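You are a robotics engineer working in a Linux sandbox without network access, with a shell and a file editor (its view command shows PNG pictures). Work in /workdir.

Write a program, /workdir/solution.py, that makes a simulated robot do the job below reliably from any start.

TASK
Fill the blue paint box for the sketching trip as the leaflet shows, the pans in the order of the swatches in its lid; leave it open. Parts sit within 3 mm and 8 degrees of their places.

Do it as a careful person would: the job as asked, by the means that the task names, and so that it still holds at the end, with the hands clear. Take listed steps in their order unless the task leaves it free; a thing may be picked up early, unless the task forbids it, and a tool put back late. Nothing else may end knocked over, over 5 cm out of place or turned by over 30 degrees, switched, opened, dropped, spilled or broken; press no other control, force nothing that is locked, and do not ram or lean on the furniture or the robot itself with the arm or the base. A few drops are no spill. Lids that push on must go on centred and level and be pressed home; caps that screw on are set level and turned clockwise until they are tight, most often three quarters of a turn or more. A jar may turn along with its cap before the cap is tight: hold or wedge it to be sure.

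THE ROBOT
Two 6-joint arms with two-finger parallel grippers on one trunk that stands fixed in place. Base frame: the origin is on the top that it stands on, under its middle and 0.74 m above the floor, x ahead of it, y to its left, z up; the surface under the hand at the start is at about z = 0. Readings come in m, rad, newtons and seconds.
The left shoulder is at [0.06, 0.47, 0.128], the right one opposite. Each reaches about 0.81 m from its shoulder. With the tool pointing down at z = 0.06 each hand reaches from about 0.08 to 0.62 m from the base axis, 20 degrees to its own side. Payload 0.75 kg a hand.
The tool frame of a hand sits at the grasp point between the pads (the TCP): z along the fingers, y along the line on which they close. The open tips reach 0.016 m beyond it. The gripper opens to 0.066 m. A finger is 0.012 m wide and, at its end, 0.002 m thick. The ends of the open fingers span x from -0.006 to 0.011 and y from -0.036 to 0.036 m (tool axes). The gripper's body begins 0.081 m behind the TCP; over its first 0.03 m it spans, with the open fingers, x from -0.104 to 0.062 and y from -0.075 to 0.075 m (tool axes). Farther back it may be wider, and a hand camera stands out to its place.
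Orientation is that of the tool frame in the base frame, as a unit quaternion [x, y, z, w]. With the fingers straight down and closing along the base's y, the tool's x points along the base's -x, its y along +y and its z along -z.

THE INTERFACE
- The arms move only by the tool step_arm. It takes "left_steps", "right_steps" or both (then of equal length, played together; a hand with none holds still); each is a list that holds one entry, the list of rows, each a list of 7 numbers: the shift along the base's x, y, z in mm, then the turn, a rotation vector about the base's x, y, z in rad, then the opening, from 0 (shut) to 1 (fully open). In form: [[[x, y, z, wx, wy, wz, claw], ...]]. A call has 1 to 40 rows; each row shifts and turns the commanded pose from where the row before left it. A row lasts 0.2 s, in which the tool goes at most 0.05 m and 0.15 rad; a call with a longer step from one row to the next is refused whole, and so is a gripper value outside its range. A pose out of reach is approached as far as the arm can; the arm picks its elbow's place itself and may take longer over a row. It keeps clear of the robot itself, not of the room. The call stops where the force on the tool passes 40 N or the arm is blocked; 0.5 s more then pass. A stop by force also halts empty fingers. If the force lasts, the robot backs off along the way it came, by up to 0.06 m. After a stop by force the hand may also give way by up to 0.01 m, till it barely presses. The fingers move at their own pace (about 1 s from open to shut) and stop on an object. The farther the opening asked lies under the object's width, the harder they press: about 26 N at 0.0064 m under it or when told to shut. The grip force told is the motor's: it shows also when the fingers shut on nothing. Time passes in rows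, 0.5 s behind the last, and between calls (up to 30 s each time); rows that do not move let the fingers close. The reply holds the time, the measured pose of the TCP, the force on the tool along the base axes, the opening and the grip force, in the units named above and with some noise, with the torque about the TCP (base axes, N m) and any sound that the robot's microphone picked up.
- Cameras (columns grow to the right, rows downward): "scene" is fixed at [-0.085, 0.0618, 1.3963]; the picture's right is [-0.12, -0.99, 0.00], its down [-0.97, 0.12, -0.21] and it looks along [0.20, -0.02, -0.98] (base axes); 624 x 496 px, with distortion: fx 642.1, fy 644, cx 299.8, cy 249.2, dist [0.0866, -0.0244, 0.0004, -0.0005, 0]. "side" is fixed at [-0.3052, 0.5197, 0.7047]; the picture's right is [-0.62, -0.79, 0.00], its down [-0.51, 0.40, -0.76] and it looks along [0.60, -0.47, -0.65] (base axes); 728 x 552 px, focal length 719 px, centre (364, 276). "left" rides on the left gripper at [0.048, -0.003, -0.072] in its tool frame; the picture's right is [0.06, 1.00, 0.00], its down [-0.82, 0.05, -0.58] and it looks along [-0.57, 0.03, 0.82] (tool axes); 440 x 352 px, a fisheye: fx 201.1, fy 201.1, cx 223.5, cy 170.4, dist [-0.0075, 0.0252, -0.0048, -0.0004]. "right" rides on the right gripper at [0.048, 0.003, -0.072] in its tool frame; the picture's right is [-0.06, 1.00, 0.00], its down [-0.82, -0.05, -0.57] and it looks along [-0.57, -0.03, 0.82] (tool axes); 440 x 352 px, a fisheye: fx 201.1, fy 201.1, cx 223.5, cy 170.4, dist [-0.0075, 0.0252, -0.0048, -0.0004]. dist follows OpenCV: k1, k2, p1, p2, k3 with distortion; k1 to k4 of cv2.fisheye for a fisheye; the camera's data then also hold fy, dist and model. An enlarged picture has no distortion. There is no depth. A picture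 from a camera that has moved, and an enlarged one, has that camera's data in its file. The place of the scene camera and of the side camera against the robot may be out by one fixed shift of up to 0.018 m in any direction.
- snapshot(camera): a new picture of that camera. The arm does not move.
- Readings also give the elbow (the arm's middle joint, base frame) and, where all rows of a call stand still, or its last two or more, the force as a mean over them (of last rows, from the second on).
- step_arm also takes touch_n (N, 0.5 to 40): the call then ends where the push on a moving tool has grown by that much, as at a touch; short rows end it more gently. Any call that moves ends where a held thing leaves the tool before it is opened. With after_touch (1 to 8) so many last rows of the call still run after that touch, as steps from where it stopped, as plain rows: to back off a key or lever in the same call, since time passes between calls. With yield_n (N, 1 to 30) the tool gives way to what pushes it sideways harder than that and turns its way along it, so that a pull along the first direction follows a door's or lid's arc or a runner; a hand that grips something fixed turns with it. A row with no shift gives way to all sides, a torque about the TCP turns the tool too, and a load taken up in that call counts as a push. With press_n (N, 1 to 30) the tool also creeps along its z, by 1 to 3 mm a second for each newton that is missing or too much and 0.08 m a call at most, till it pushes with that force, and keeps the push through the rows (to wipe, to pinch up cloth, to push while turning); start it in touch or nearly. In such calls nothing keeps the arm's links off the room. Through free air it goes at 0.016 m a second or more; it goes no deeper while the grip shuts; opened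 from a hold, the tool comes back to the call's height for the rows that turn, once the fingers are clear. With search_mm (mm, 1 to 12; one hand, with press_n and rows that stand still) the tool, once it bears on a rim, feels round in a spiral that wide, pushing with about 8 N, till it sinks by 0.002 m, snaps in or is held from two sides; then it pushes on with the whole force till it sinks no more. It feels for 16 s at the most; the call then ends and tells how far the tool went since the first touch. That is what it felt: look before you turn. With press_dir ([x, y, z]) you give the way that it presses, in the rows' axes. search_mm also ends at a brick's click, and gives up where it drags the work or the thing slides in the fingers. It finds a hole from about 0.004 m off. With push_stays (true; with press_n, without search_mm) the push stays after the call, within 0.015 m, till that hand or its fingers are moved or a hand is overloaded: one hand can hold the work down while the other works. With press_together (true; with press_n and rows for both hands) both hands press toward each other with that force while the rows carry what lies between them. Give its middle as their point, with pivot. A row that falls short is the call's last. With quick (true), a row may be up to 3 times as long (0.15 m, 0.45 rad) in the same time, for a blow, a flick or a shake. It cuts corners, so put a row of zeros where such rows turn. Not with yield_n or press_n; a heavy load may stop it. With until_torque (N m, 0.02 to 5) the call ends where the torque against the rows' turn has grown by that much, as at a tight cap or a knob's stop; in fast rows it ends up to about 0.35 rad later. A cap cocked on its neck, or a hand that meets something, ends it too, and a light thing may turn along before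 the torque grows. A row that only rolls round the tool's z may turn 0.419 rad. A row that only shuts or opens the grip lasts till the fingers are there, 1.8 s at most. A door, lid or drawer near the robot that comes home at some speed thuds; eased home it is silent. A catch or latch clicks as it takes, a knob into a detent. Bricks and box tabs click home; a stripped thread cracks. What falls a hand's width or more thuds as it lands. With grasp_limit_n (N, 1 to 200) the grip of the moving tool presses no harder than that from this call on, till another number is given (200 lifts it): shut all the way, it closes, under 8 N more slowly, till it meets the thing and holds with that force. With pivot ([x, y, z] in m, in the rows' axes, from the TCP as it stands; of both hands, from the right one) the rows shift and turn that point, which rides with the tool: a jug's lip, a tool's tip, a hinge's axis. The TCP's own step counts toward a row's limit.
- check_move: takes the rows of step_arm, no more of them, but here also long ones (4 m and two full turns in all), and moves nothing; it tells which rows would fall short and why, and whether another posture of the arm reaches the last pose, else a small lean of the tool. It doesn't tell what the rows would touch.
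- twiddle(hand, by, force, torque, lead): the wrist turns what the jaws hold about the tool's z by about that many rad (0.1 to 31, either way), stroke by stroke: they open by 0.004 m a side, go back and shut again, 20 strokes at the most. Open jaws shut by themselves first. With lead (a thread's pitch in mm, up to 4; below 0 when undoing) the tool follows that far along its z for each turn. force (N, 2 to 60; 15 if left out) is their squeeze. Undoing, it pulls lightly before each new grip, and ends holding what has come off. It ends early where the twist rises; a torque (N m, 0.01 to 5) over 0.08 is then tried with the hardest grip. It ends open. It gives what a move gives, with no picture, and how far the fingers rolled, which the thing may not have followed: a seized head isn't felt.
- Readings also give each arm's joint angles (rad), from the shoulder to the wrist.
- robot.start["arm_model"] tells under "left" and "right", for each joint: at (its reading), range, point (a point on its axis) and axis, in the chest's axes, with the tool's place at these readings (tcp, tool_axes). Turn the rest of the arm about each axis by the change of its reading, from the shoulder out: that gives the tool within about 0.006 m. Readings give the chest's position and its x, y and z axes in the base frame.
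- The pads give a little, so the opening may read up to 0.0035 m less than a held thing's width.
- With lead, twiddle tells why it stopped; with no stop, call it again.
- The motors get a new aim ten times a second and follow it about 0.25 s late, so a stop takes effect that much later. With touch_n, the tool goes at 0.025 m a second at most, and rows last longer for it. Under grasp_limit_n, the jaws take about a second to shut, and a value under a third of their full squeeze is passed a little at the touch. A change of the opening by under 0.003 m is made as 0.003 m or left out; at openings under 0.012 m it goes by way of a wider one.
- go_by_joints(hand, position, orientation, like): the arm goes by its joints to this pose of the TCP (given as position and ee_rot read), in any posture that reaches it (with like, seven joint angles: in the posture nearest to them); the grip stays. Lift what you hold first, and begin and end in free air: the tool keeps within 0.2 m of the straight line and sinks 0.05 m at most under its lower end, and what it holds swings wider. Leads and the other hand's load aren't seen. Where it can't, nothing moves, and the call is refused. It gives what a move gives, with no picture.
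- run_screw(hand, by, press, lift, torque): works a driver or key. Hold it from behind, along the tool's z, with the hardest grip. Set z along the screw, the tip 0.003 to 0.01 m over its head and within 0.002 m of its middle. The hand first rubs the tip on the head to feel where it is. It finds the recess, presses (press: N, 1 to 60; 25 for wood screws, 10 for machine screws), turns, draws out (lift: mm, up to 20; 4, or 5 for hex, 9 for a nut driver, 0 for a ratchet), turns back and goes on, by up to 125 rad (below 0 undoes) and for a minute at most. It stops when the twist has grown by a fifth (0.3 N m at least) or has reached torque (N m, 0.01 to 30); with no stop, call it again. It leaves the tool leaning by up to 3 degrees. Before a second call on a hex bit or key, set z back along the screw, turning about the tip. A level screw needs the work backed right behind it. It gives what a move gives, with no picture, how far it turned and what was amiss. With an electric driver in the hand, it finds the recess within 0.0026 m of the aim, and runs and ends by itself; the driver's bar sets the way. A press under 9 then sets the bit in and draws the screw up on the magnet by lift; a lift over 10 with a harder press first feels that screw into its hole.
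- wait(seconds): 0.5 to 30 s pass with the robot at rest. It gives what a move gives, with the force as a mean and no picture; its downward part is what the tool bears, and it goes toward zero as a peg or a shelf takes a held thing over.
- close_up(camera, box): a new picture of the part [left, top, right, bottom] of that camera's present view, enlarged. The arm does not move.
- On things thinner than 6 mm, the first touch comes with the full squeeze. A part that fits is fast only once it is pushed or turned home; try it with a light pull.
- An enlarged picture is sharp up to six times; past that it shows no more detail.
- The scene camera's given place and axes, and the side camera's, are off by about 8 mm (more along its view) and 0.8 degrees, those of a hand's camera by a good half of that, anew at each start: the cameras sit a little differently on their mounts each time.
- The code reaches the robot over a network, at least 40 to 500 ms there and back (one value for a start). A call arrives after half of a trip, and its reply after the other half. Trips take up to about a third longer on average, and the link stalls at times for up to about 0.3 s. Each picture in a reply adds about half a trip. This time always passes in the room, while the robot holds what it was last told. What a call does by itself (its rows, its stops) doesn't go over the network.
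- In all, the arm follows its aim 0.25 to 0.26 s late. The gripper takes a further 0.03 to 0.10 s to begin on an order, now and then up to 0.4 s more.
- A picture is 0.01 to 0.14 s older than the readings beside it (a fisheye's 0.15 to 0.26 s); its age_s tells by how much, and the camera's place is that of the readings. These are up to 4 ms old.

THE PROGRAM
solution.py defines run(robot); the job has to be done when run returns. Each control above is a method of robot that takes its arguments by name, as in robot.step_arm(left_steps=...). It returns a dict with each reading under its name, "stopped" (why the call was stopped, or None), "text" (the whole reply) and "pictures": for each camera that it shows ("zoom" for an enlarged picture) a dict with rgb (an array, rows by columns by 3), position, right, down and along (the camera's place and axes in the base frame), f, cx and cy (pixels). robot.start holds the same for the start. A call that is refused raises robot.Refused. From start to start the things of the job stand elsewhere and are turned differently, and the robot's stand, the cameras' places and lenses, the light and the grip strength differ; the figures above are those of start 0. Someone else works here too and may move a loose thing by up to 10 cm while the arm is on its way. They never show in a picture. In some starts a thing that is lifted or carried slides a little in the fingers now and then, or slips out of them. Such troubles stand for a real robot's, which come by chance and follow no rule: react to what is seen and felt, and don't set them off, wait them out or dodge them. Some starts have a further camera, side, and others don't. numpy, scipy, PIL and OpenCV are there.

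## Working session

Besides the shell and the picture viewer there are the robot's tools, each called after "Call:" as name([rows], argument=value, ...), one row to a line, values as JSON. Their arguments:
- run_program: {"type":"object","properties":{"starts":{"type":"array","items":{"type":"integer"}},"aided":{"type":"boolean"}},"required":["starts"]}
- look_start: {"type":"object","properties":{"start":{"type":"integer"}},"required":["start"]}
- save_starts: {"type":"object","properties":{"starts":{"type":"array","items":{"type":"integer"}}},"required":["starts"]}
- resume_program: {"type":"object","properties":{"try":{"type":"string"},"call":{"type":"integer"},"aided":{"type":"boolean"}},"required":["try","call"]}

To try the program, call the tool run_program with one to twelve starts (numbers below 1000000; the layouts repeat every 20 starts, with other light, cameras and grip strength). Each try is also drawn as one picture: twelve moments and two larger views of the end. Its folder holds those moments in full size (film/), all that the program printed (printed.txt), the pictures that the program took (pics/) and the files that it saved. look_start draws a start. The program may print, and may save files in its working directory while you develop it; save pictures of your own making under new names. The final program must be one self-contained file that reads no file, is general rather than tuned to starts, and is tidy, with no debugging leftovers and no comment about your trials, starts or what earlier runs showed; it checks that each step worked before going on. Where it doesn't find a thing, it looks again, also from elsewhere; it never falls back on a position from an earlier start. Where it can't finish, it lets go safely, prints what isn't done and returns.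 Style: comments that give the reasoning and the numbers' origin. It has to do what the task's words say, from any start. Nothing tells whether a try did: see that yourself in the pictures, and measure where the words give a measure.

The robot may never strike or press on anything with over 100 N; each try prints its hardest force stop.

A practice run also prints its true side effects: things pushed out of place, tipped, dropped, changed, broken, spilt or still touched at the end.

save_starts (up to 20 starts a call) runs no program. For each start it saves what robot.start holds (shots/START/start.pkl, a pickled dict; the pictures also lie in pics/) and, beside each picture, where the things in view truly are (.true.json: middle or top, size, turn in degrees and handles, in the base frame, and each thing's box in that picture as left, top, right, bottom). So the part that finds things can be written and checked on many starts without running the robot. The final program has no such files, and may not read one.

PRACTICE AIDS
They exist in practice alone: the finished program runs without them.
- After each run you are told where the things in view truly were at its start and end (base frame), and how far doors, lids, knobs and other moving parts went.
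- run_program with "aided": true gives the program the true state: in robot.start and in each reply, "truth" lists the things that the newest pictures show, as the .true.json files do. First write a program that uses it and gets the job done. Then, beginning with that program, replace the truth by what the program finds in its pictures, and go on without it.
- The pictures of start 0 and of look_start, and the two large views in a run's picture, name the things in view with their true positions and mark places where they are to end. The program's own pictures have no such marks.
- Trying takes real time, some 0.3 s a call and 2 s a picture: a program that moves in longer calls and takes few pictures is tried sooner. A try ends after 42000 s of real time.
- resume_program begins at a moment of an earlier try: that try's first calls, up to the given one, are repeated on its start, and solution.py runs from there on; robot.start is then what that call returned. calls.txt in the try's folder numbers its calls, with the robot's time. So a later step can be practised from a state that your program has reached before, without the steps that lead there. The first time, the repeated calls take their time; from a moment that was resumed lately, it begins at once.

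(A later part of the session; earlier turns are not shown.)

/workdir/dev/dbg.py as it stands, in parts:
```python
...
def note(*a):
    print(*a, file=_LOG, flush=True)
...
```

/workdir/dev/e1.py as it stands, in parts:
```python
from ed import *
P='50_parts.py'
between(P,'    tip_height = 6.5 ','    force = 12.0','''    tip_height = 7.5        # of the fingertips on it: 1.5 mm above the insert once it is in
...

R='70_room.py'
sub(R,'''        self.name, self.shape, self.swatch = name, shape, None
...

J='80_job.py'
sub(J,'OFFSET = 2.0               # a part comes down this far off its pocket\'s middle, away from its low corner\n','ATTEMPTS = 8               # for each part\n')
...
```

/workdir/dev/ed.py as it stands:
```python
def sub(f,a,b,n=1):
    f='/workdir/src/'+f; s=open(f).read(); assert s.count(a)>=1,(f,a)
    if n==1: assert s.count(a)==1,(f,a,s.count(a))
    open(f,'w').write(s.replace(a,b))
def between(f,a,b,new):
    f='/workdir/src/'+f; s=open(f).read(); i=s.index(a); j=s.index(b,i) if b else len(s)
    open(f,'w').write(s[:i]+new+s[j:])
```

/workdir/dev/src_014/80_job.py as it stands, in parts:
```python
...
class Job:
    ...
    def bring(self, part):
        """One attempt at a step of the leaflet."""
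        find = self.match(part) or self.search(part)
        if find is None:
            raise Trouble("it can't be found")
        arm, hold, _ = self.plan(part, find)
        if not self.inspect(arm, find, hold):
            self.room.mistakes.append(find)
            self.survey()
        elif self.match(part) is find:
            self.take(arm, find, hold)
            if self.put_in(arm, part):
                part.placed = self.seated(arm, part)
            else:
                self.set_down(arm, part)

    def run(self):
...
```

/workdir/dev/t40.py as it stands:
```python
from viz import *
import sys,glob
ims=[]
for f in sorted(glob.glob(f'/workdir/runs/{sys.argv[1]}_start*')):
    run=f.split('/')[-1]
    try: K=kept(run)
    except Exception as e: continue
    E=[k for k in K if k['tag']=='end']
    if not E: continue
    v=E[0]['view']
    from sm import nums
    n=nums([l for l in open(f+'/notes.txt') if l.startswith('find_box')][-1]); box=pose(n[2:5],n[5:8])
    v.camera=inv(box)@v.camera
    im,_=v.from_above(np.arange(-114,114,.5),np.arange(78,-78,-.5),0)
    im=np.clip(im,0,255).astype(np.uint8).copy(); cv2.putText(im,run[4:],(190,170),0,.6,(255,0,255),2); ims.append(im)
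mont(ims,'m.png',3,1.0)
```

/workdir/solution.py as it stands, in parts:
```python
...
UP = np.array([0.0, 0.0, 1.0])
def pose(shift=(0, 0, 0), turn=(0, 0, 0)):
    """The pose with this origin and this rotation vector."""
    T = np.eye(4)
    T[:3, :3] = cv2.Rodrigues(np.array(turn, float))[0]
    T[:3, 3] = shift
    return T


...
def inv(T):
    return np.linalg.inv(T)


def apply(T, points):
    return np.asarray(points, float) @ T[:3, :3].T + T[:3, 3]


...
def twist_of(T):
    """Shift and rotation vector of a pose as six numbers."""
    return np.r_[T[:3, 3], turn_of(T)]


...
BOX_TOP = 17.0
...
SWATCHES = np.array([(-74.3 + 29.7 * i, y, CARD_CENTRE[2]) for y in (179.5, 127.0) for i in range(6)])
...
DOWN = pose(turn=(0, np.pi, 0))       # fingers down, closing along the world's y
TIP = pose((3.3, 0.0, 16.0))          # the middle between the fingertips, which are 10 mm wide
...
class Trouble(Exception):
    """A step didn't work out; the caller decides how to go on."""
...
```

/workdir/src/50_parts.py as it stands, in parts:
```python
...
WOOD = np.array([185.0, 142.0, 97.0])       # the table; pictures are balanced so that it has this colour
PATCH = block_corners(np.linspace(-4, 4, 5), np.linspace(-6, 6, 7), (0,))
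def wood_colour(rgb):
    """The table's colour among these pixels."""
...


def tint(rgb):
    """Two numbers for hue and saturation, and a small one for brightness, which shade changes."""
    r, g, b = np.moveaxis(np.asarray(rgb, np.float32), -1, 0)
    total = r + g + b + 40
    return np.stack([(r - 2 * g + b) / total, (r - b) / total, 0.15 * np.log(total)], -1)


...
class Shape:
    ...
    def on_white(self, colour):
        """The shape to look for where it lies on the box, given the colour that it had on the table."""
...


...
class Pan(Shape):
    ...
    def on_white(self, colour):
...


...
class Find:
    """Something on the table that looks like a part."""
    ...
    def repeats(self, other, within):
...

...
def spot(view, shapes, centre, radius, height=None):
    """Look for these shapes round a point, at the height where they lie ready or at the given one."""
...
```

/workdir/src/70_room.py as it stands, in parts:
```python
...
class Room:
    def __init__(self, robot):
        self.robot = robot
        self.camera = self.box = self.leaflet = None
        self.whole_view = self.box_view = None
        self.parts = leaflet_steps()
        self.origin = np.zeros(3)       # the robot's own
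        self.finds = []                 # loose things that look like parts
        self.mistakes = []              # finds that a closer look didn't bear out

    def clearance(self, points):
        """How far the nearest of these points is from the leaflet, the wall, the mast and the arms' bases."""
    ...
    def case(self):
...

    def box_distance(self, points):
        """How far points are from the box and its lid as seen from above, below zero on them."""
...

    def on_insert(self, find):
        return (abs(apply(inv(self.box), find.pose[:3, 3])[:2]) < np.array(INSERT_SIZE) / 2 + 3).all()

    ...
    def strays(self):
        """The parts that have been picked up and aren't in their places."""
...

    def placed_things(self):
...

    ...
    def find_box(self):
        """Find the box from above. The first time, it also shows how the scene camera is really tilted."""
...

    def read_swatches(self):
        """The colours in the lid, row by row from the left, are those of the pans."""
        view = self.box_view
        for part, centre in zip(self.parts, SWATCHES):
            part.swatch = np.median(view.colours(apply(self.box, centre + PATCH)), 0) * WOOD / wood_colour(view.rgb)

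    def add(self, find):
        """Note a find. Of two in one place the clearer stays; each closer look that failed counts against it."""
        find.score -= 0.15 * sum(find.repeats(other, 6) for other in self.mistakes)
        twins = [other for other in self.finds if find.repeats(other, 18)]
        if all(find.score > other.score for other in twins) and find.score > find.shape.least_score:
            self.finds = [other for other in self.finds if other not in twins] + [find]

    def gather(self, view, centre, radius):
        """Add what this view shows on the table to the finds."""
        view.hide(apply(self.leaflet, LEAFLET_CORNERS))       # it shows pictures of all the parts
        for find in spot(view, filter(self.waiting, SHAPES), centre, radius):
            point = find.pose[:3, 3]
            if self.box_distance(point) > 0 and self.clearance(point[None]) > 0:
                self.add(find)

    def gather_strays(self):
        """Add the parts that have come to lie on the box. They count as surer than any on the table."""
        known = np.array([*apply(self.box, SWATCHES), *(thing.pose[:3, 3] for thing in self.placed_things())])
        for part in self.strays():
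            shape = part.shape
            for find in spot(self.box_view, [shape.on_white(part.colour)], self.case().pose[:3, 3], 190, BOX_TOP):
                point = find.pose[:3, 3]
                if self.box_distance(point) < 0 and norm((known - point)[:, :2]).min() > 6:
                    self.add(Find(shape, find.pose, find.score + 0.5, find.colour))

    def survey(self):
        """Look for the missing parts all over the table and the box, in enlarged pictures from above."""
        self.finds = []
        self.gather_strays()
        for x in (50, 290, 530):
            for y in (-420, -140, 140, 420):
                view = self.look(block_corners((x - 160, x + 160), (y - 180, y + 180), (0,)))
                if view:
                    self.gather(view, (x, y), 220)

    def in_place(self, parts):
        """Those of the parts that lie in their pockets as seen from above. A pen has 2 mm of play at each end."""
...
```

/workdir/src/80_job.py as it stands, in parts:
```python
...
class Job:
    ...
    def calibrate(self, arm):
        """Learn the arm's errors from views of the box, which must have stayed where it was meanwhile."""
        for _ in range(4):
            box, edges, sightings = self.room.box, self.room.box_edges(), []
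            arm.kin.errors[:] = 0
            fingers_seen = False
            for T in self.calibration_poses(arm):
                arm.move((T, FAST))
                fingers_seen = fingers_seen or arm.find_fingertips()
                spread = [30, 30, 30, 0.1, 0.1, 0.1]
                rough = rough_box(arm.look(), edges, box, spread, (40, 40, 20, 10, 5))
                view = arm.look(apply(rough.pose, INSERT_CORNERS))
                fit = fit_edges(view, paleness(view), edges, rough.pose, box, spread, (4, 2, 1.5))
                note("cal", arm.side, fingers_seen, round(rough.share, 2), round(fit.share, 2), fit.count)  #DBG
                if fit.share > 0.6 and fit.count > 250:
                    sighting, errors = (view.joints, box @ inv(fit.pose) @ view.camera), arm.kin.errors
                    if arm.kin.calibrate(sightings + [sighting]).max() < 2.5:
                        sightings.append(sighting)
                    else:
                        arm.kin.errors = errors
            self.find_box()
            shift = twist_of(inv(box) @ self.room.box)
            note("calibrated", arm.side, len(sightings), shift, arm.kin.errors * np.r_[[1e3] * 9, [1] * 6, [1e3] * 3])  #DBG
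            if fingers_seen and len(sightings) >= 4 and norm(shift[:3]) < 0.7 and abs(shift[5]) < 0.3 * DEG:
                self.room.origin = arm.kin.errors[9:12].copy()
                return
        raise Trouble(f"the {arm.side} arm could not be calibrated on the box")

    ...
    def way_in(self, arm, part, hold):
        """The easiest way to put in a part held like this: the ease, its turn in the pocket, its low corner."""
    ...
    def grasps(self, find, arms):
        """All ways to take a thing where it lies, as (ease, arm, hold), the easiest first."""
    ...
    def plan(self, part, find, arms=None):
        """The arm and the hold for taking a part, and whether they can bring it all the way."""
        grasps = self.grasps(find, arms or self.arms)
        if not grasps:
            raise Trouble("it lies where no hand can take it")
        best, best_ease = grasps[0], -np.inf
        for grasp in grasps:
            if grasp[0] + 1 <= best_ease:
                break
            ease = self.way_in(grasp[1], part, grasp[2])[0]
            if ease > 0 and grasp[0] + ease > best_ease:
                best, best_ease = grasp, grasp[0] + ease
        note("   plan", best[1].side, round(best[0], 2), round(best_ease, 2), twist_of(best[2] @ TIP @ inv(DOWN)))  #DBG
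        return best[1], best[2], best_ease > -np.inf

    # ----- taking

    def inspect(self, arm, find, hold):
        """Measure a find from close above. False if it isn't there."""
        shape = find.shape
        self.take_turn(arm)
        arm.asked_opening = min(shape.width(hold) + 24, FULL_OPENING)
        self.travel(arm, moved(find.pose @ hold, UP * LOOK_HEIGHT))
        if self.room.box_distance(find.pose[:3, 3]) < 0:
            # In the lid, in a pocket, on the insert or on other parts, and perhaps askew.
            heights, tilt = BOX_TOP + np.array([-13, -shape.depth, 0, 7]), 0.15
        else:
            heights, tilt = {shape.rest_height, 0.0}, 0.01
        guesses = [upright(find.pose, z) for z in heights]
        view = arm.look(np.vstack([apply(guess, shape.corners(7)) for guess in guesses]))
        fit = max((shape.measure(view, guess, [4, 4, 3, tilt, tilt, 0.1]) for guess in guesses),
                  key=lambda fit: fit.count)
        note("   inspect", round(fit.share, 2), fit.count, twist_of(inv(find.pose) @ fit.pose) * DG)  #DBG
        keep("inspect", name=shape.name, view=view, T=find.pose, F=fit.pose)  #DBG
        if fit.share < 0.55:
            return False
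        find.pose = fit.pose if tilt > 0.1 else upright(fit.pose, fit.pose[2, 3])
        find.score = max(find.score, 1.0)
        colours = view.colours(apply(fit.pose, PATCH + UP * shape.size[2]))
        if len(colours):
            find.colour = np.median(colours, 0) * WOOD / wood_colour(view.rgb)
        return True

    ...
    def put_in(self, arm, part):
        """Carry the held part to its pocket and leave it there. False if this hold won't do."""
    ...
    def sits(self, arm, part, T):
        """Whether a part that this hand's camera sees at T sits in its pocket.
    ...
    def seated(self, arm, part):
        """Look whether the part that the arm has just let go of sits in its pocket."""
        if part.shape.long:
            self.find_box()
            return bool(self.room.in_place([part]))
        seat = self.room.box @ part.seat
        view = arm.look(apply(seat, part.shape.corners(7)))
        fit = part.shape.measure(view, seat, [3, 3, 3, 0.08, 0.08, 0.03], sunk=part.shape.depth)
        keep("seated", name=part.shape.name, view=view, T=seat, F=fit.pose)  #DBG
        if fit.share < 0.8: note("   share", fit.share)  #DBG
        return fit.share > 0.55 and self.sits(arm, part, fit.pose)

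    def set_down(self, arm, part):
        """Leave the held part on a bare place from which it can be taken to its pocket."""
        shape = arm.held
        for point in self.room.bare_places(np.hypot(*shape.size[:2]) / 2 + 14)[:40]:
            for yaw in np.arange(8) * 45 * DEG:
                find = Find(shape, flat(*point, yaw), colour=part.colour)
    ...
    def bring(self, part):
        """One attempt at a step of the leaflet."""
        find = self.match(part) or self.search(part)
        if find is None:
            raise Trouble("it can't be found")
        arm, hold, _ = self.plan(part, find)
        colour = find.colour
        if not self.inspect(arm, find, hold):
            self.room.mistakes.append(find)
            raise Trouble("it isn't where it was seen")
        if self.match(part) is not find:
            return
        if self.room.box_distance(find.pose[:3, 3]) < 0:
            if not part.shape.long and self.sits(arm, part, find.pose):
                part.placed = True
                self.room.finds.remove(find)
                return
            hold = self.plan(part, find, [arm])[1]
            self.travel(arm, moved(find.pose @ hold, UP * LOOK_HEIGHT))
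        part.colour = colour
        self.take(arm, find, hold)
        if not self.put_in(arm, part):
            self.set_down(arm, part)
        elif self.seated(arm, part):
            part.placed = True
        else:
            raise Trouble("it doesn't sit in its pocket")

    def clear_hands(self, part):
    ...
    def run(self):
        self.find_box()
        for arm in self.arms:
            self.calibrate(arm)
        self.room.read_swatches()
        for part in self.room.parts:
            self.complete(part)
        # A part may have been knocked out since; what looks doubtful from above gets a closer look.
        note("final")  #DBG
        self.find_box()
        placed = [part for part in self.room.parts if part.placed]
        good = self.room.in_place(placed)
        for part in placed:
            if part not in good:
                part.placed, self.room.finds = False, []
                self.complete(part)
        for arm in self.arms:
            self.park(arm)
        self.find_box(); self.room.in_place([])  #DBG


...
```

```bash
cd /workdir/dev && cat > e2.py <<'E'
from ed import *
R='70_room.py'; J='80_job.py'; P='50_parts.py'
sub(R,"        self.whole_view = self.box_view = None\n","        self.whole_view = self.box_view = None\n        self.empty_box = None           # its pose and a view of it, from before anything was put in\n")
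between(R,'    def read_swatches','    def add(','''    def read_swatches(self):
        """The colours in the lid, row by row from the left, are those of the pans."""
        self.empty_box = self.box, self.box_view
        for part, centre in zip(self.parts, SWATCHES):
            part.swatch = colour_at(self.box_view, apply(self.box, centre + PATCH))

''')
between(R,'    def gather_strays','    def survey','''    def gather_strays(self):
        """Add the parts that have come to lie on the box, where it looks other than it did when empty."""
        empty_pose, empty_view = self.empty_box
        for part in self.strays():
            shape = part.shape
            for find in spot(self.box_view, [shape.on_white(part.colour)], self.case().pose[:3, 3], 190, BOX_TOP):
                find = Find(shape, find.pose, find.score + 0.5, find.colour)
                if self.on_box(find) and not any(find.repeats(thing, 6) for thing in self.placed_things()):
                    top = apply(find.pose, PATCH + UP * shape.size[2])
                    before = colour_at(empty_view, apply(empty_pose @ inv(self.box), top))
                    if abs(np.log((colour_at(self.box_view, top) + 20) / (before + 20))).max() > 0.2:
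                        self.add(find)

''')
sub(R,'''    def on_insert(self''','''    def on_box(self, find):
        return self.box_distance(find.pose[:3, 3]) < 0

    def on_insert(self''')
sub(R,'''            point = find.pose[:3, 3]
            if self.box_distance(point) > 0 and self.clearance(point[None]) > 0:''','''            if not self.on_box(find) and self.clearance(find.pose[None, :3, 3]) > 0:''')
sub(J,"if self.room.box_distance(find.pose[:3, 3]) < 0:","if self.room.on_box(find):",0)
sub(P,'''def tint(rgb):''','''def colour_at(view, points):
    """The balanced colour of a patch; black if none of it is in sight."""
    colours = view.colours(points)
    return np.median(colours, 0) * WOOD / wood_colour(view.rgb) if len(colours) else np.zeros(3)


def tint(rgb):''')
sub(J,'''        if fit.share < 0.8: note("   share", fit.share)  #DBG
        return fit.share > 0.55 and self.sits(arm, part, fit.pose)
''','''        if fit.share < 0.8: note("   share", fit.share)  #DBG
        if fit.share < 0.55:
            raise Trouble("it isn't seen in its pocket")
        if self.sits(arm, part, fit.pose):
            return True
        self.room.finds.append(Find(part.shape, fit.pose, 2.0, part.colour))
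        return False
''')
sub(J,'''            self.find_box()
            return bool(self.room.in_place([part]))
''','''            self.find_box()
            if not self.room.in_place([part]):
                raise Trouble("it doesn't lie in its groove")
            return True
''')
sub(J,'''        if not self.put_in(arm, part):
            self.set_down(arm, part)
        elif self.seated(arm, part):
            part.placed = True
        else:
            raise Trouble("it doesn't sit in its pocket")
''','''        if self.put_in(arm, part):
            part.placed = self.seated(arm, part)
        else:
            self.set_down(arm, part)
''')
sub(J,'''                part.placed, self.room.finds = False, []
''','''                part.placed = False
                self.room.finds = [Find(part.shape, self.room.box @ part.seat, 2.0, part.colour)]
''')
between(J,'        best, best_ease = grasps[0], -np.inf','    # ----- taking','''        best, best_ease = None, -np.inf
        for ease, arm, hold in grasps:
            if ease + 1 <= best_ease:
                break
            onward = self.way_in(arm, part, hold)[0]
            ease += onward if onward > 0 else -0.5       # it would have to be set down and taken anew
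            if ease > best_ease:
                best, best_ease = (arm, hold, onward > 0), ease
        note("   plan", best[0].side, round(best_ease, 2), "" if best[2] else "inf", twist_of(best[1] @ TIP @ inv(DOWN)))  #DBG
        return best

''')
E
python3 e2.py && cd .. && python3 build.py dev/dbg.py && python3 -m pyflakes solution.py; cd dev; python3 t26.py 2>&1 | grep -c RELAY
```

```text
4
python3.13: No module named pyflakes
```

Call:
run_program(starts=[0,1,5,6,7,8,9,12], aided=true)

```text
start 0: the program ran to its end; ended at 1188 s after 682 calls; force stops 0; side effects: none; picture: runs/016_start0/film.png
truly, at the start (base frame, m): blue paint box middle [0.314, -0.035, 0.008], turned -89.0 degrees; large yellow paint pan middle [0.189, 0.063, 0.006], turned 73.0 degrees; large orange paint pan middle [0.147, 0.331, 0.006], turned 47.0 degrees; large red paint pan middle [0.251, 0.278, 0.006], turned 68.0 degrees; large pink paint pan middle [0.086, 0.253, 0.006], turned -174.0 degrees; large purple paint pan middle [0.363, 0.329, 0.006], turned 67.0 degrees; large blue paint pan middle [0.369, 0.249, 0.006], turned -129.0 degrees; large teal paint pan middle [0.278, 0.156, 0.006], turned 117.0 degrees; large green paint pan middle [0.279, 0.22, 0.006], turned 80.0 degrees; large beige paint pan middle [0.058, 0.138, 0.006], turned 64.0 degrees; large brown paint pan middle [0.464, 0.144, 0.006], turned -142.0 degrees; large grey paint pan middle [0.413, 0.291, 0.006], turned -94.0 degrees; large black paint pan middle [0.392, 0.146, 0.006], turned 129.0 degrees; little water cup middle [0.146, -0.07, 0.011], turned 39.0 degrees; little water cup middle [0.43, -0.363, 0.011], turned 175.0 degrees; blotting block middle [0.216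, -0.277, 0.01], turned -99.0 degrees
truly, at the end (base frame, m): blue paint box middle [0.315, -0.031, 0.008], turned -90.0 degrees; large yellow paint pan middle [0.365, 0.058, 0.018], turned -89.0 degrees; large orange paint pan middle [0.365, 0.035, 0.018], turned -90.0 degrees; large red paint pan middle [0.365, 0.011, 0.018], turned -90.0 degrees; large pink paint pan middle [0.365, -0.013, 0.018], turned 90.0 degrees; large purple paint pan middle [0.365, -0.037, 0.018], turned 90.0 degrees; large blue paint pan middle [0.365, -0.061, 0.018], turned 90.0 degrees; large teal paint pan middle [0.317, 0.059, 0.018], turned -90.0 degrees; large green paint pan middle [0.317, 0.034, 0.018], turned -90.0 degrees; large beige paint pan middle [0.317, 0.01, 0.018], turned -90.0 degrees; large brown paint pan middle [0.317, -0.013, 0.018], turned 90.0 degrees; large grey paint pan middle [0.317, -0.037, 0.018], turned 90.0 degrees; large black paint pan middle [0.317, -0.061, 0.018], turned -90.0 degrees; little water cup middle [0.319, -0.112, 0.017], turned 9.0 degrees; little water cup middle [0.363, -0.112, 0.017], turned 85.0 degrees; blotting block middle [0.267, -0.085, 0.018], turned -90.0 degrees
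paint pan 6: it isn't where it was seen
The paint box is filled.

start 1: the program ran to its end; ended at 1223 s after 745 calls; force stops 0; side effects: none; picture: runs/016_start1/film.png
truly, at the start (base frame, m): blue paint box middle [0.26, 0.01, 0.008], turned -90.0 degrees; large yellow paint pan middle [0.327, 0.333, 0.006], turned -136.0 degrees; large orange paint pan middle [0.25, 0.341, 0.006], turned 18.0 degrees; large red paint pan middle [0.229, 0.405, 0.006], turned 113.0 degrees; large pink paint pan middle [0.318, 0.193, 0.006], turned -74.0 degrees; large purple paint pan middle [0.107, 0.153, 0.006], turned 1.0 degrees; large blue paint pan middle [0.176, 0.376, 0.006], turned -157.0 degrees; large teal paint pan middle [0.273, 0.259, 0.006], turned 37.0 degrees; large green paint pan middle [0.124, 0.054, 0.006], turned 149.0 degrees; large beige paint pan middle [0.409, 0.16, 0.006], turned -15.0 degrees; large brown paint pan middle [0.434, 0.223, 0.006], turned -83.0 degrees; large grey paint pan middle [0.451, 0.303, 0.006], turned -38.0 degrees; large black paint pan middle [0.171, 0.17, 0.006], turned 59.0 degrees; little water cup middle [0.254, -0.298, 0.011], turned 44.0 degrees; little water cup middle [0.339, -0.258, 0.011], turned -120.0 degrees; blotting block middle [0.043, -0.227, 0.01], turned -108.0 degrees
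truly, at the end (base frame, m): blue paint box middle [0.264, -0.001, 0.008], turned -89.0 degrees; large yellow paint pan middle [0.312, 0.09, 0.018], turned 91.0 degrees; large orange paint pan middle [0.313, 0.066, 0.018], turned -89.0 degrees; large red paint pan middle [0.313, 0.042, 0.018], turned -89.0 degrees; large pink paint pan middle [0.313, 0.018, 0.018], turned 91.0 degrees; large purple paint pan middle [0.314, -0.006, 0.018], turned -89.0 degrees; large blue paint pan middle [0.314, -0.03, 0.018], turned -89.0 degrees; large teal paint pan middle [0.264, 0.09, 0.018], turned -89.0 degrees; large green paint pan middle [0.265, 0.065, 0.018], turned 91.0 degrees; large beige paint pan middle [0.265, 0.042, 0.018], turned 91.0 degrees; large brown paint pan middle [0.265, 0.018, 0.018], turned 91.0 degrees; large grey paint pan middle [0.266, -0.006, 0.018], turned -89.0 degrees; large black paint pan middle [0.266, -0.03, 0.018], turned -89.0 degrees; little water cup middle [0.268, -0.08, 0.017], turned -15.0 degrees; little water cup middle [0.312, -0.079, 0.017], turned 151.0 degrees; blotting block middle [0.216, -0.056, 0.018], turned -89.0 degrees
paint pan 1: it isn't where it was seen
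brush: it doesn't lie in its groove
brush: it doesn't lie in its groove
The paint box is filled.

start 5: the program ran to its end; ended at 1147 s after 811 calls; force stops 0; side effects: none; picture: runs/016_start5/film.png
truly, at the start (base frame, m): blue paint box middle [0.26, 0.01, 0.008], turned -90.0 degrees; large yellow paint pan middle [0.102, 0.286, 0.006], turned 145.0 degrees; large orange paint pan middle [0.245, 0.227, 0.006], turned -74.0 degrees; large red paint pan middle [0.299, 0.389, 0.006], turned 37.0 degrees; large pink paint pan middle [0.359, 0.205, 0.006], turned 141.0 degrees; large purple paint pan middle [0.143, -0.025, 0.006], turned -12.0 degrees; large blue paint pan middle [0.06, 0.067, 0.006], turned 6.0 degrees; large teal paint pan middle [0.223, 0.36, 0.006], turned 5.0 degrees; large green paint pan middle [0.297, 0.26, 0.006], turned 167.0 degrees; large beige paint pan middle [0.456, 0.167, 0.006], turned -21.0 degrees; large brown paint pan middle [0.214, 0.311, 0.006], turned -159.0 degrees; large grey paint pan middle [0.268, 0.174, 0.006], turned 158.0 degrees; large black paint pan middle [0.108, 0.083, 0.006], turned 140.0 degrees; little water cup middle [0.289, -0.345, 0.011], turned 0.0 degrees; little water cup middle [0.108, -0.102, 0.011], turned 95.0 degrees; blotting block middle [0.341, -0.147, 0.01], turned -102.0 degrees
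truly, at the end (base frame, m): blue paint box middle [0.264, 0.001, 0.008], turned -92.0 degrees; large yellow paint pan middle [0.317, 0.089, 0.018], turned -92.0 degrees; large orange paint pan middle [0.316, 0.065, 0.018], turned 88.0 degrees; large red paint pan middle [0.315, 0.04, 0.018], turned -92.0 degrees; large pink paint pan middle [0.314, 0.017, 0.018], turned -92.0 degrees; large purple paint pan middle [0.314, -0.007, 0.018], turned 88.0 degrees; large blue paint pan middle [0.312, -0.031, 0.018], turned 88.0 degrees; large teal paint pan middle [0.269, 0.091, 0.018], turned -92.0 degrees; large green paint pan middle [0.269, 0.066, 0.018], turned -92.0 degrees; large beige paint pan middle [0.267, 0.043, 0.018], turned 88.0 degrees; large brown paint pan middle [0.267, 0.018, 0.018], turned 88.0 degrees; large grey paint pan middle [0.266, -0.006, 0.018], turned -92.0 degrees; large black paint pan middle [0.265, -0.03, 0.018], turned -92.0 degrees; little water cup middle [0.309, -0.081, 0.017], turned -63.0 degrees; little water cup middle [0.265, -0.079, 0.017], turned 64.0 degrees; blotting block middle [0.213, -0.051, 0.018], turned -92.0 degrees
pen: it doesn't lie in its groove
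brush: it doesn't lie in its groove
brush: it doesn't lie in its groove
The paint box is filled.

start 6: the program ran to its end; ended at 1336 s after 792 calls; force stops 0; side effects: none; picture: runs/016_start6/film.png
truly, at the start (base frame, m): blue paint box middle [0.279, -0.047, 0.008], turned -88.0 degrees; large yellow paint pan middle [0.382, 0.244, 0.006], turned 118.0 degrees; large orange paint pan middle [0.148, 0.174, 0.006], turned -10.0 degrees; large red paint pan middle [0.435, 0.14, 0.006], turned -77.0 degrees; large pink paint pan middle [0.366, 0.131, 0.006], turned 46.0 degrees; large purple paint pan middle [0.137, 0.241, 0.006], turned -148.0 degrees; large blue paint pan middle [0.197, 0.105, 0.006], turned -27.0 degrees; large teal paint pan middle [0.144, 0.297, 0.006], turned -35.0 degrees; large green paint pan middle [0.257, 0.364, 0.006], turned -51.0 degrees; large beige paint pan middle [0.485, 0.176, 0.006], turned 66.0 degrees; large brown paint pan middle [0.315, 0.207, 0.006], turned 52.0 degrees; large grey paint pan middle [0.252, 0.163, 0.006], turned -33.0 degrees; large black paint pan middle [0.313, 0.291, 0.006], turned 90.0 degrees; little water cup middle [0.21, -0.329, 0.011], turned 94.0 degrees; little water cup middle [0.128, -0.34, 0.011], turned 81.0 degrees; blotting block middle [0.102, -0.173, 0.01], turned -3.0 degrees
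truly, at the end (base frame, m): blue paint box middle [0.282, -0.038, 0.008], turned -89.0 degrees; large yellow paint pan middle [0.33, 0.052, 0.018], turned -89.0 degrees; large orange paint pan middle [0.331, 0.028, 0.018], turned 91.0 degrees; large red paint pan middle [0.331, 0.004, 0.018], turned 91.0 degrees; large pink paint pan middle [0.332, -0.02, 0.018], turned -89.0 degrees; large purple paint pan middle [0.332, -0.044, 0.018], turned -89.0 degrees; large blue paint pan middle [0.332, -0.068, 0.018], turned -89.0 degrees; large teal paint pan middle [0.283, 0.051, 0.018], turned -89.0 degrees; large green paint pan middle [0.283, 0.027, 0.018], turned -89.0 degrees; large beige paint pan middle [0.283, 0.003, 0.018], turned -89.0 degrees; large brown paint pan middle [0.284, -0.021, 0.018], turned -90.0 degrees; large grey paint pan middle [0.283, -0.044, 0.018], turned 91.0 degrees; large black paint pan middle [0.284, -0.068, 0.018], turned 90.0 degrees; little water cup middle [0.331, -0.117, 0.017], turned 6.0 degrees; little water cup middle [0.287, -0.118, 0.017], turned 22.0 degrees; blotting block middle [0.234, -0.093, 0.018], turned 90.0 degrees
paint pan 1: the left arm was stopped: stopped in row 4 (left hand): the held thing left the tool; the commanded pose is now the measured one
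brush: it doesn't lie in its groove
The paint box is filled.

start 7: the program ran to its end; ended at 1089 s after 701 calls; force stops 0; side effects: none; picture: runs/016_start7/film.png
truly, at the start (base frame, m): blue paint box middle [0.31, -0.04, 0.008], turned -90.0 degrees; large yellow paint pan middle [0.339, 0.208, 0.006], turned -136.0 degrees; large orange paint pan middle [0.486, 0.237, 0.006], turned 42.0 degrees; large red paint pan middle [0.564, 0.262, 0.006], turned 14.0 degrees; large pink paint pan middle [0.335, 0.131, 0.006], turned -154.0 degrees; large purple paint pan middle [0.439, 0.113, 0.006], turned -43.0 degrees; large blue paint pan middle [0.445, 0.172, 0.006], turned -23.0 degrees; large teal paint pan middle [0.458, 0.302, 0.006], turned -101.0 degrees; large green paint pan middle [0.29, 0.26, 0.006], turned -132.0 degrees; large beige paint pan middle [0.136, 0.032, 0.006], turned 3.0 degrees; large brown paint pan middle [0.172, -0.038, 0.006], turned -108.0 degrees; large grey paint pan middle [0.226, 0.257, 0.006], turned -153.0 degrees; large black paint pan middle [0.398, 0.366, 0.006], turned 101.0 degrees; little water cup middle [0.247, -0.281, 0.011], turned 17.0 degrees; little water cup middle [0.48, -0.227, 0.011], turned 113.0 degrees; blotting block middle [0.516, -0.349, 0.01], turned -48.0 degrees
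truly, at the end (base frame, m): blue paint box middle [0.311, -0.036, 0.008], turned -90.0 degrees; large yellow paint pan middle [0.361, 0.054, 0.018], turned 90.0 degrees; large orange paint pan middle [0.361, 0.03, 0.018], turned -91.0 degrees; large red paint pan middle [0.36, 0.005, 0.018], turned -90.0 degrees; large pink paint pan middle [0.36, -0.018, 0.018], turned -90.0 degrees; large purple paint pan middle [0.36, -0.042, 0.018], turned 89.0 degrees; large blue paint pan middle [0.361, -0.067, 0.018], turned -90.0 degrees; large teal paint pan middle [0.314, 0.054, 0.018], turned 90.0 degrees; large green paint pan middle [0.313, 0.03, 0.018], turned 90.0 degrees; large beige paint pan middle [0.313, 0.006, 0.018], turned -90.0 degrees; large brown paint pan middle [0.312, -0.018, 0.018], turned -90.0 degrees; large grey paint pan middle [0.313, -0.042, 0.018], turned -90.0 degrees; large black paint pan middle [0.313, -0.065, 0.018], turned 90.0 degrees; little water cup middle [0.313, -0.116, 0.017], turned -15.0 degrees; little water cup middle [0.358, -0.117, 0.017], turned 21.0 degrees; blotting block middle [0.262, -0.09, 0.018], turned -90.0 degrees
paint pan 2: it isn't where it was seen
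The paint box is filled.

start 8: the program ran to its end; ended at 1203 s after 744 calls; force stops 0; side effects: none; picture: runs/016_start8/film.png
truly, at the start (base frame, m): blue paint box middle [0.26, -0.04, 0.008], turned -90.0 degrees; large yellow paint pan middle [0.141, 0.069, 0.006], turned -178.0 degrees; large orange paint pan middle [0.098, 0.283, 0.006], turned -74.0 degrees; large red paint pan middle [0.149, 0.271, 0.006], turned -105.0 degrees; large pink paint pan middle [0.279, 0.22, 0.006], turned -3.0 degrees; large purple paint pan middle [0.244, 0.281, 0.006], turned -84.0 degrees; large blue paint pan middle [0.45, 0.224, 0.006], turned 161.0 degrees; large teal paint pan middle [0.289, 0.142, 0.006], turned 95.0 degrees; large green paint pan middle [0.219, 0.224, 0.006], turned 150.0 degrees; large beige paint pan middle [0.092, 0.002, 0.006], turned -55.0 degrees; large brown paint pan middle [0.426, 0.109, 0.006], turned -57.0 degrees; large grey paint pan middle [0.372, 0.113, 0.006], turned 147.0 degrees; large black paint pan middle [0.397, 0.272, 0.006], turned 134.0 degrees; little water cup middle [0.057, -0.31, 0.011], turned 173.0 degrees; little water cup middle [0.405, -0.358, 0.011], turned 118.0 degrees; blotting block middle [0.448, -0.455, 0.01], turned -171.0 degrees
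truly, at the end (base frame, m): blue paint box middle [0.261, -0.044, 0.008], turned -91.0 degrees; large yellow paint pan middle [0.312, 0.046, 0.018], turned 89.0 degrees; large orange paint pan middle [0.312, 0.022, 0.018], turned 89.0 degrees; large red paint pan middle [0.311, -0.003, 0.018], turned 89.0 degrees; large pink paint pan middle [0.311, -0.026, 0.018], turned 89.0 degrees; large purple paint pan middle [0.31, -0.05, 0.018], turned 89.0 degrees; large blue paint pan middle [0.31, -0.075, 0.018], turned -91.0 degrees; large teal paint pan middle [0.264, 0.046, 0.018], turned -91.0 degrees; large green paint pan middle [0.263, 0.022, 0.018], turned -91.0 degrees; large beige paint pan middle [0.264, -0.002, 0.018], turned 89.0 degrees; large brown paint pan middle [0.263, -0.026, 0.018], turned -91.0 degrees; large grey paint pan middle [0.263, -0.05, 0.018], turned 89.0 degrees; large black paint pan middle [0.262, -0.074, 0.018], turned -91.0 degrees; little water cup middle [0.263, -0.123, 0.017], turned 79.0 degrees; little water cup middle [0.308, -0.124, 0.017], turned 28.0 degrees; blotting block middle [0.212, -0.098, 0.018], turned -90.0 degrees
The paint box is filled.

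start 9: the program ran to its end; ended at 1226 s after 881 calls; force stops 0; side effects: none; picture: runs/016_start9/film.png
truly, at the start (base frame, m): blue paint box middle [0.31, -0.04, 0.008], turned -90.0 degrees; large yellow paint pan middle [0.32, 0.141, 0.006], turned 61.0 degrees; large orange paint pan middle [0.165, 0.013, 0.006], turned 158.0 degrees; large red paint pan middle [0.568, 0.246, 0.006], turned -63.0 degrees; large pink paint pan middle [0.326, 0.424, 0.006], turned -56.0 degrees; large purple paint pan middle [0.436, 0.151, 0.006], turned 77.0 degrees; large blue paint pan middle [0.497, 0.163, 0.006], turned -128.0 degrees; large teal paint pan middle [0.093, 0.103, 0.006], turned 104.0 degrees; large green paint pan middle [0.312, 0.345, 0.006], turned 136.0 degrees; large beige paint pan middle [0.302, 0.209, 0.006], turned -104.0 degrees; large brown paint pan middle [0.254, 0.175, 0.006], turned -15.0 degrees; large grey paint pan middle [0.159, 0.1, 0.006], turned 132.0 degrees; large black paint pan middle [0.294, 0.282, 0.006], turned 74.0 degrees; little water cup middle [0.113, -0.27, 0.011], turned 76.0 degrees; little water cup middle [0.146, -0.203, 0.011], turned 106.0 degrees; blotting block middle [0.368, -0.358, 0.01], turned 13.0 degrees
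truly, at the end (base frame, m): blue paint box middle [0.31, -0.037, 0.008], turned -91.0 degrees; large yellow paint pan middle [0.362, 0.052, 0.018], turned -91.0 degrees; large orange paint pan middle [0.361, 0.028, 0.018], turned -91.0 degrees; large red paint pan middle [0.361, 0.004, 0.018], turned -91.0 degrees; large pink paint pan middle [0.361, -0.02, 0.018], turned -91.0 degrees; large purple paint pan middle [0.36, -0.044, 0.018], turned 89.0 degrees; large blue paint pan middle [0.36, -0.068, 0.018], turned 89.0 degrees; large teal paint pan middle [0.314, 0.053, 0.018], turned -91.0 degrees; large green paint pan middle [0.314, 0.028, 0.018], turned -91.0 degrees; large beige paint pan middle [0.312, 0.004, 0.018], turned 89.0 degrees; large brown paint pan middle [0.313, -0.019, 0.018], turned 89.0 degrees; large grey paint pan middle [0.312, -0.043, 0.018], turned -91.0 degrees; large black paint pan middle [0.312, -0.067, 0.018], turned -91.0 degrees; little water cup middle [0.356, -0.118, 0.017], turned -15.0 degrees; little water cup middle [0.312, -0.118, 0.017], turned 75.0 degrees; blotting block middle [0.261, -0.09, 0.018], turned -91.0 degrees
brush: it isn't seen in the fingers
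brush: the fingers don't get down to it
brush: it doesn't lie in its groove
The paint box is filled.

start 12: the program ran to its end; ended at 1240 s after 725 calls; force stops 0; side effects: none; picture: runs/016_start12/film.png
truly, at the start (base frame, m): blue paint box middle [0.31, 0.06, 0.008], turned -90.0 degrees; large yellow paint pan middle [0.183, 0.091, 0.006], turned -149.0 degrees; large orange paint pan middle [0.368, 0.392, 0.006], turned 34.0 degrees; large red paint pan middle [0.222, 0.223, 0.006], turned 73.0 degrees; large pink paint pan middle [0.371, 0.281, 0.006], turned -9.0 degrees; large purple paint pan middle [0.324, 0.317, 0.006], turned -9.0 degrees; large blue paint pan middle [0.234, 0.285, 0.006], turned -166.0 degrees; large teal paint pan middle [0.147, 0.304, 0.006], turned 6.0 degrees; large green paint pan middle [0.313, 0.377, 0.006], turned 167.0 degrees; large beige paint pan middle [0.189, 0.031, 0.006], turned 16.0 degrees; large brown paint pan middle [0.184, 0.395, 0.006], turned -122.0 degrees; large grey paint pan middle [0.449, 0.431, 0.006], turned 59.0 degrees; large black paint pan middle [0.418, 0.205, 0.006], turned -68.0 degrees; little water cup middle [0.174, -0.221, 0.011], turned -42.0 degrees; little water cup middle [0.349, -0.264, 0.011], turned 94.0 degrees; blotting block middle [0.449, -0.144, 0.01], turned 57.0 degrees
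truly, at the end (base frame, m): blue paint box middle [0.314, 0.061, 0.008], turned -92.0 degrees; large yellow paint pan middle [0.366, 0.149, 0.018], turned 88.0 degrees; large orange paint pan middle [0.365, 0.125, 0.018], turned -92.0 degrees; large red paint pan middle [0.365, 0.101, 0.018], turned -92.0 degrees; large pink paint pan middle [0.364, 0.077, 0.018], turned 88.0 degrees; large purple paint pan middle [0.363, 0.053, 0.018], turned 88.0 degrees; large blue paint pan middle [0.362, 0.029, 0.018], turned 88.0 degrees; large teal paint pan middle [0.319, 0.151, 0.018], turned -92.0 degrees; large green paint pan middle [0.318, 0.126, 0.018], turned -92.0 degrees; large beige paint pan middle [0.317, 0.103, 0.018], turned -92.0 degrees; large brown paint pan middle [0.316, 0.078, 0.018], turned 88.0 degrees; large grey paint pan middle [0.316, 0.055, 0.018], turned -92.0 degrees; large black paint pan middle [0.315, 0.031, 0.018], turned 88.0 degrees; little water cup middle [0.315, -0.02, 0.017], turned -77.0 degrees; little water cup middle [0.36, -0.021, 0.017], turned 3.0 degrees; blotting block middle [0.263, 0.008, 0.018], turned 88.0 degrees
paint pan 9: it isn't where it was seen
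pen: it doesn't lie in its groove
pen: it doesn't lie in its groove
The paint box is filled.
```

```bash
cd /workdir
cp -r src dev/src_016; cd dev && python3 t38.py 016 x | cut -c1-220; sed -i "s/n=nums(\[l for l in open(f+'\/notes.txt') if l.startswith('find_box')\]\[-1\]); box=pose(n\[2:5\],n\[5:8\])/box=E[-1]['B']/; s/v=E\[0\]\['view'\]/v=E[-1]['view']/" t40.py && python3 t40.py 016
```

```text
-0.6 -0.3 480 19 ok 8 slide1 mean [ 0.25  0.13 -3.32] sd [0.59 1.   1.32] nslides 2.1
-0.3 0 0 13 ok 12 slide1 mean [-0.14 -0.19 -3.98] sd [0.7  0.7  0.91] nslides 1.9
-0.3 0 480 33 ok 26 slide1 mean [ 0.05  0.17 -3.77] sd [0.83 0.87 1.14] nslides 1.8
0 0.3 0 2 ok 2 slide1 mean [-0.03  0.1  -4.85] sd [0.18 0.13 0.25] nslides 1.0
0 0.3 480 9 ok 7 slide1 mean [ 0.13  0.26 -4.94] sd [0.56 0.31 0.36] nslides 0.9
0.3 1 0 6 ok 6 slide1 mean [ 0.36  0.03 -4.2 ] sd [0.83 1.18 1.37] nslides 1.3
0.3 1 480 17 ok 15 slide1 mean [ 0.   -0.68 -3.78] sd [0.58 1.11 1.31] nslides 1.9
seated 95 [ 0.01  0.09  0.18 -0.06  0.1  -0.06] [0.46 0.33 0.34 0.31 0.86 0.21] [1.92 0.72 0.99 1.58 3.36 0.95]
above [-2.29 -2.39  2.73  7.11 -0.03 11.47] [0.79 0.83 1.23 1.24 0.23 1.78]
dip [-2.28 -2.09 -1.72  2.69 -0.01  7.05] [0.78 0.83 0.61 0.62 0.18 1.46]
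level [ 0.65  0.27 -4.41 -4.22 -0.04  2.32] [0.91 0.58 0.78 0.78 0.21 1.49]
start0 pan 4 l 564 -0.26 tip 8.6 a -2.8 -3.1 2.9 | d -2.5 -2.5 -1.8 | s 1.0 3.1 -0.8 | l 1.8 2.9 -0.3
start0 pan 6 l 606 -0.3 tip 9.1 a -2.4 -3.1 -0.2 | d -1.9 -3.1 -1.8 | s 1.4 2.5 -0.9 | l 1.5 1.6 0.2
start0 pan 12 l 585 -0.37 tip 7.0 a -0.5 -2.6 0.6 | a -2.5 -2.4 0.4 | d -3.7 -2.2 0.5 | d -3.3 -2.3 -0.5
start1 pan 6 l 578 -0.26 tip 9.3 a -2.4 -3.4 5.8 | d -3.3 -1.6 -1.4 | s 0.9 0.8 -3.6 | s 1.4 -0.1 -1.7 | s 2.3 0.2 -0.9 | l 0.7 2.4 0.8
start1 pan 9 l 492 -0.27 tip 8.1 a -0.6 -3.5 1.3 | a -3.5 -1.4 1.8 | d -2.8 -2.1 -1.5 | s 0.5 0.2 -3.9 | s 1.2 0.5 -1.8 | s 1.5 0.8 -1.4 | l 1.4 0.5 -2.0
start5 pan 3 l 464 -0.25 tip 7.1 a -1.8 -1.8 3.4 | d -2.0 -3.1 -1.8 | s 0.1 0.3 -3.7 | s 0.1 0.3 -3.4 | s 1.6 1.2 -1.3 | l 0.5 -0.2 -1.9
start5 pan 5 l 506 -0.3 tip 9.0 a -2.5 -2.1 1.8 | d -2.5 -1.4 -1.5 | s -0.3 0.2 -3.5 | s 0.9 0.3 -1.9 | s 5.6 5.8 0.4 | l 3.7 2.9 0.1
start5 pan 6 l 528 0.32 tip 9.2 a -3.6 -2.4 2.4 | a -2.7 -2.7 1.9 | d -1.2 -2.9 -1.1 | d -1.4 -2.9 -3.2 | s 1.0 -3.7 -3.3 | s 1.8 -3.7 -3.1 | s 3.5 -4.3 -3.1 | l 6.0 -3.1 -0.6
start6 pan 4 l 582 -0.34 tip 6.7 a -2.0 -1.6 2.1 | d -1.3 -2.2 -2.0 | s 1.6 0.2 -2.1 | s 1.6 0.3 -2.0 | s 2.4 0.9 -1.0 | l 0.2 0.9 -1.3
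start6 pan 5 l 604 -0.36 tip 6.3 a -1.7 -2.2 0.8 | d -2.0 -2.1 -1.7 | s 0.9 2.7 -0.1 | l -1.0 4.2 0.0
start6 pan 9 l 541 -0.4 tip 9.4 a -2.8 -2.3 2.9 | d -2.8 -1.9 -1.7 | s -0.4 -0.5 -3.7 | s 0.6 0.7 -1.7 | s 1.5 1.3 -0.4 | l 0.3 5.9 -0.0
start6 pan 11 l 586 -0.42 tip 8.6 a -2.3 -1.3 5.0 | d -1.7 -1.2 -1.7 | s 1.1 0.4 -2.0 | s 1.3 0.3 -2.0 | s 2.5 0.6 -0.2 | l 1.3 0.5 -1.4
start6 pan 12 l 608 -0.44 tip 8.7 a -2.1 -3.4 3.6 | d -2.9 -2.7 -2.2 | s -0.3 -0.0 -3.5 | s 0.9 0.4 -1.5 | s 5.0 5.9 -0.5 | l 2.9 6.5 -0.1
start7 pan 3 l 560 -0.2 tip 9.2 a -2.1 -2.0 1.6 | d -1.3 -2.3 -2.6 | s 0.7 0.8 -2.1 | s 0.7 -0.0 -1.7 | s 1.3 0.5 -1.2 | l 3.7 4.4 -0.4
start8 pan 2 l 512 0.29 tip 8.0 a -3.3 -2.3 1.5 | d -2.4 -3.2 1.1 | d -2.3 -3.3 -0.2
start8 pan 5 l 577 0.35 tip 8.1 a -2.2 -1.9 5.2 | d -1.9 -2.0 -1.9 | s 0.8 -0.7 -2.3 | s 2.6 -1.2 -2.2 | l 2.3 1.4 -0.2
start8 pan 6 l 599 -0.36 tip 8.4 a -3.6 -3.4 2.9 | d -3.4 -1.2 0.4 | d -2.6 -1.5 -2.3 | s 0.5 0.7 -2.9 | s 0.5 0.8 -2.8 | s 5.5 8.7 -0.6 | l 2.7 5.2 -0.1
start8 pan 11 l 558 -0.42 tip 8.2 a -3.6 -5.3 2.0 | a -1.4 -0.1 1.7 | a -3.1 -2.4 3.9 | d -2.5 -3.1 -2.0 | s 0.6 1.0 -2.3 | s 1.4 1.3 -0.7 | s 5.2 5.4 -0.6 | l 1.9 5.0 -0.2
start8 pan 12 l 581 -0.43 tip 7.9 a -3.8 -2.8 4.7 | a -3.2 -1.8 2.3 | d 0.0 -2.6 -2.6 | s 0.7 -2.6 -1.7 | s 3.5 -0.2 -1.0 | l 2.4 3.4 -0.3
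start9 pan 3 l 563 -0.23 tip 11.9 a -0.9 -2.3 2.0 | a -3.3 -2.8 2.2 | d -2.0 -1.6 -1.6 | s 0.6 0.1 -2.7 | s 1.4 0.8 -1.2 | s 6.0 7.2 0.0 | l 4.8 4.8 -0.2
start9 pan 5 l 604 -0.27 tip 7.9 a -2.2 -2.5 3.8 | d -2.7 -1.6 -2.1 | s -0.1 -0.2 -3.6 | s 0.1 -0.2 -3.5 | s 1.8 1.2 -0.5 | l 0.7 1.9 -0.1
start9 pan 6 l 626 0.29 tip 9.5 a -2.0 -1.7 2.4 | d -1.6 -4.1 1.7 | d -2.7 -4.0 -1.4 | s 0.1 0.3 -5.2 | l 1.4 -0.7 -1.3
start9 pan 12 l 604 -0.36 tip 7.1 a -2.3 -1.7 1.4 | d -1.8 -2.0 -2.1 | s -0.1 -0.2 -2.7 | s 1.3 0.2 -1.1 | s 5.4 5.0 -0.7 | l 3.8 5.7 -0.0
```

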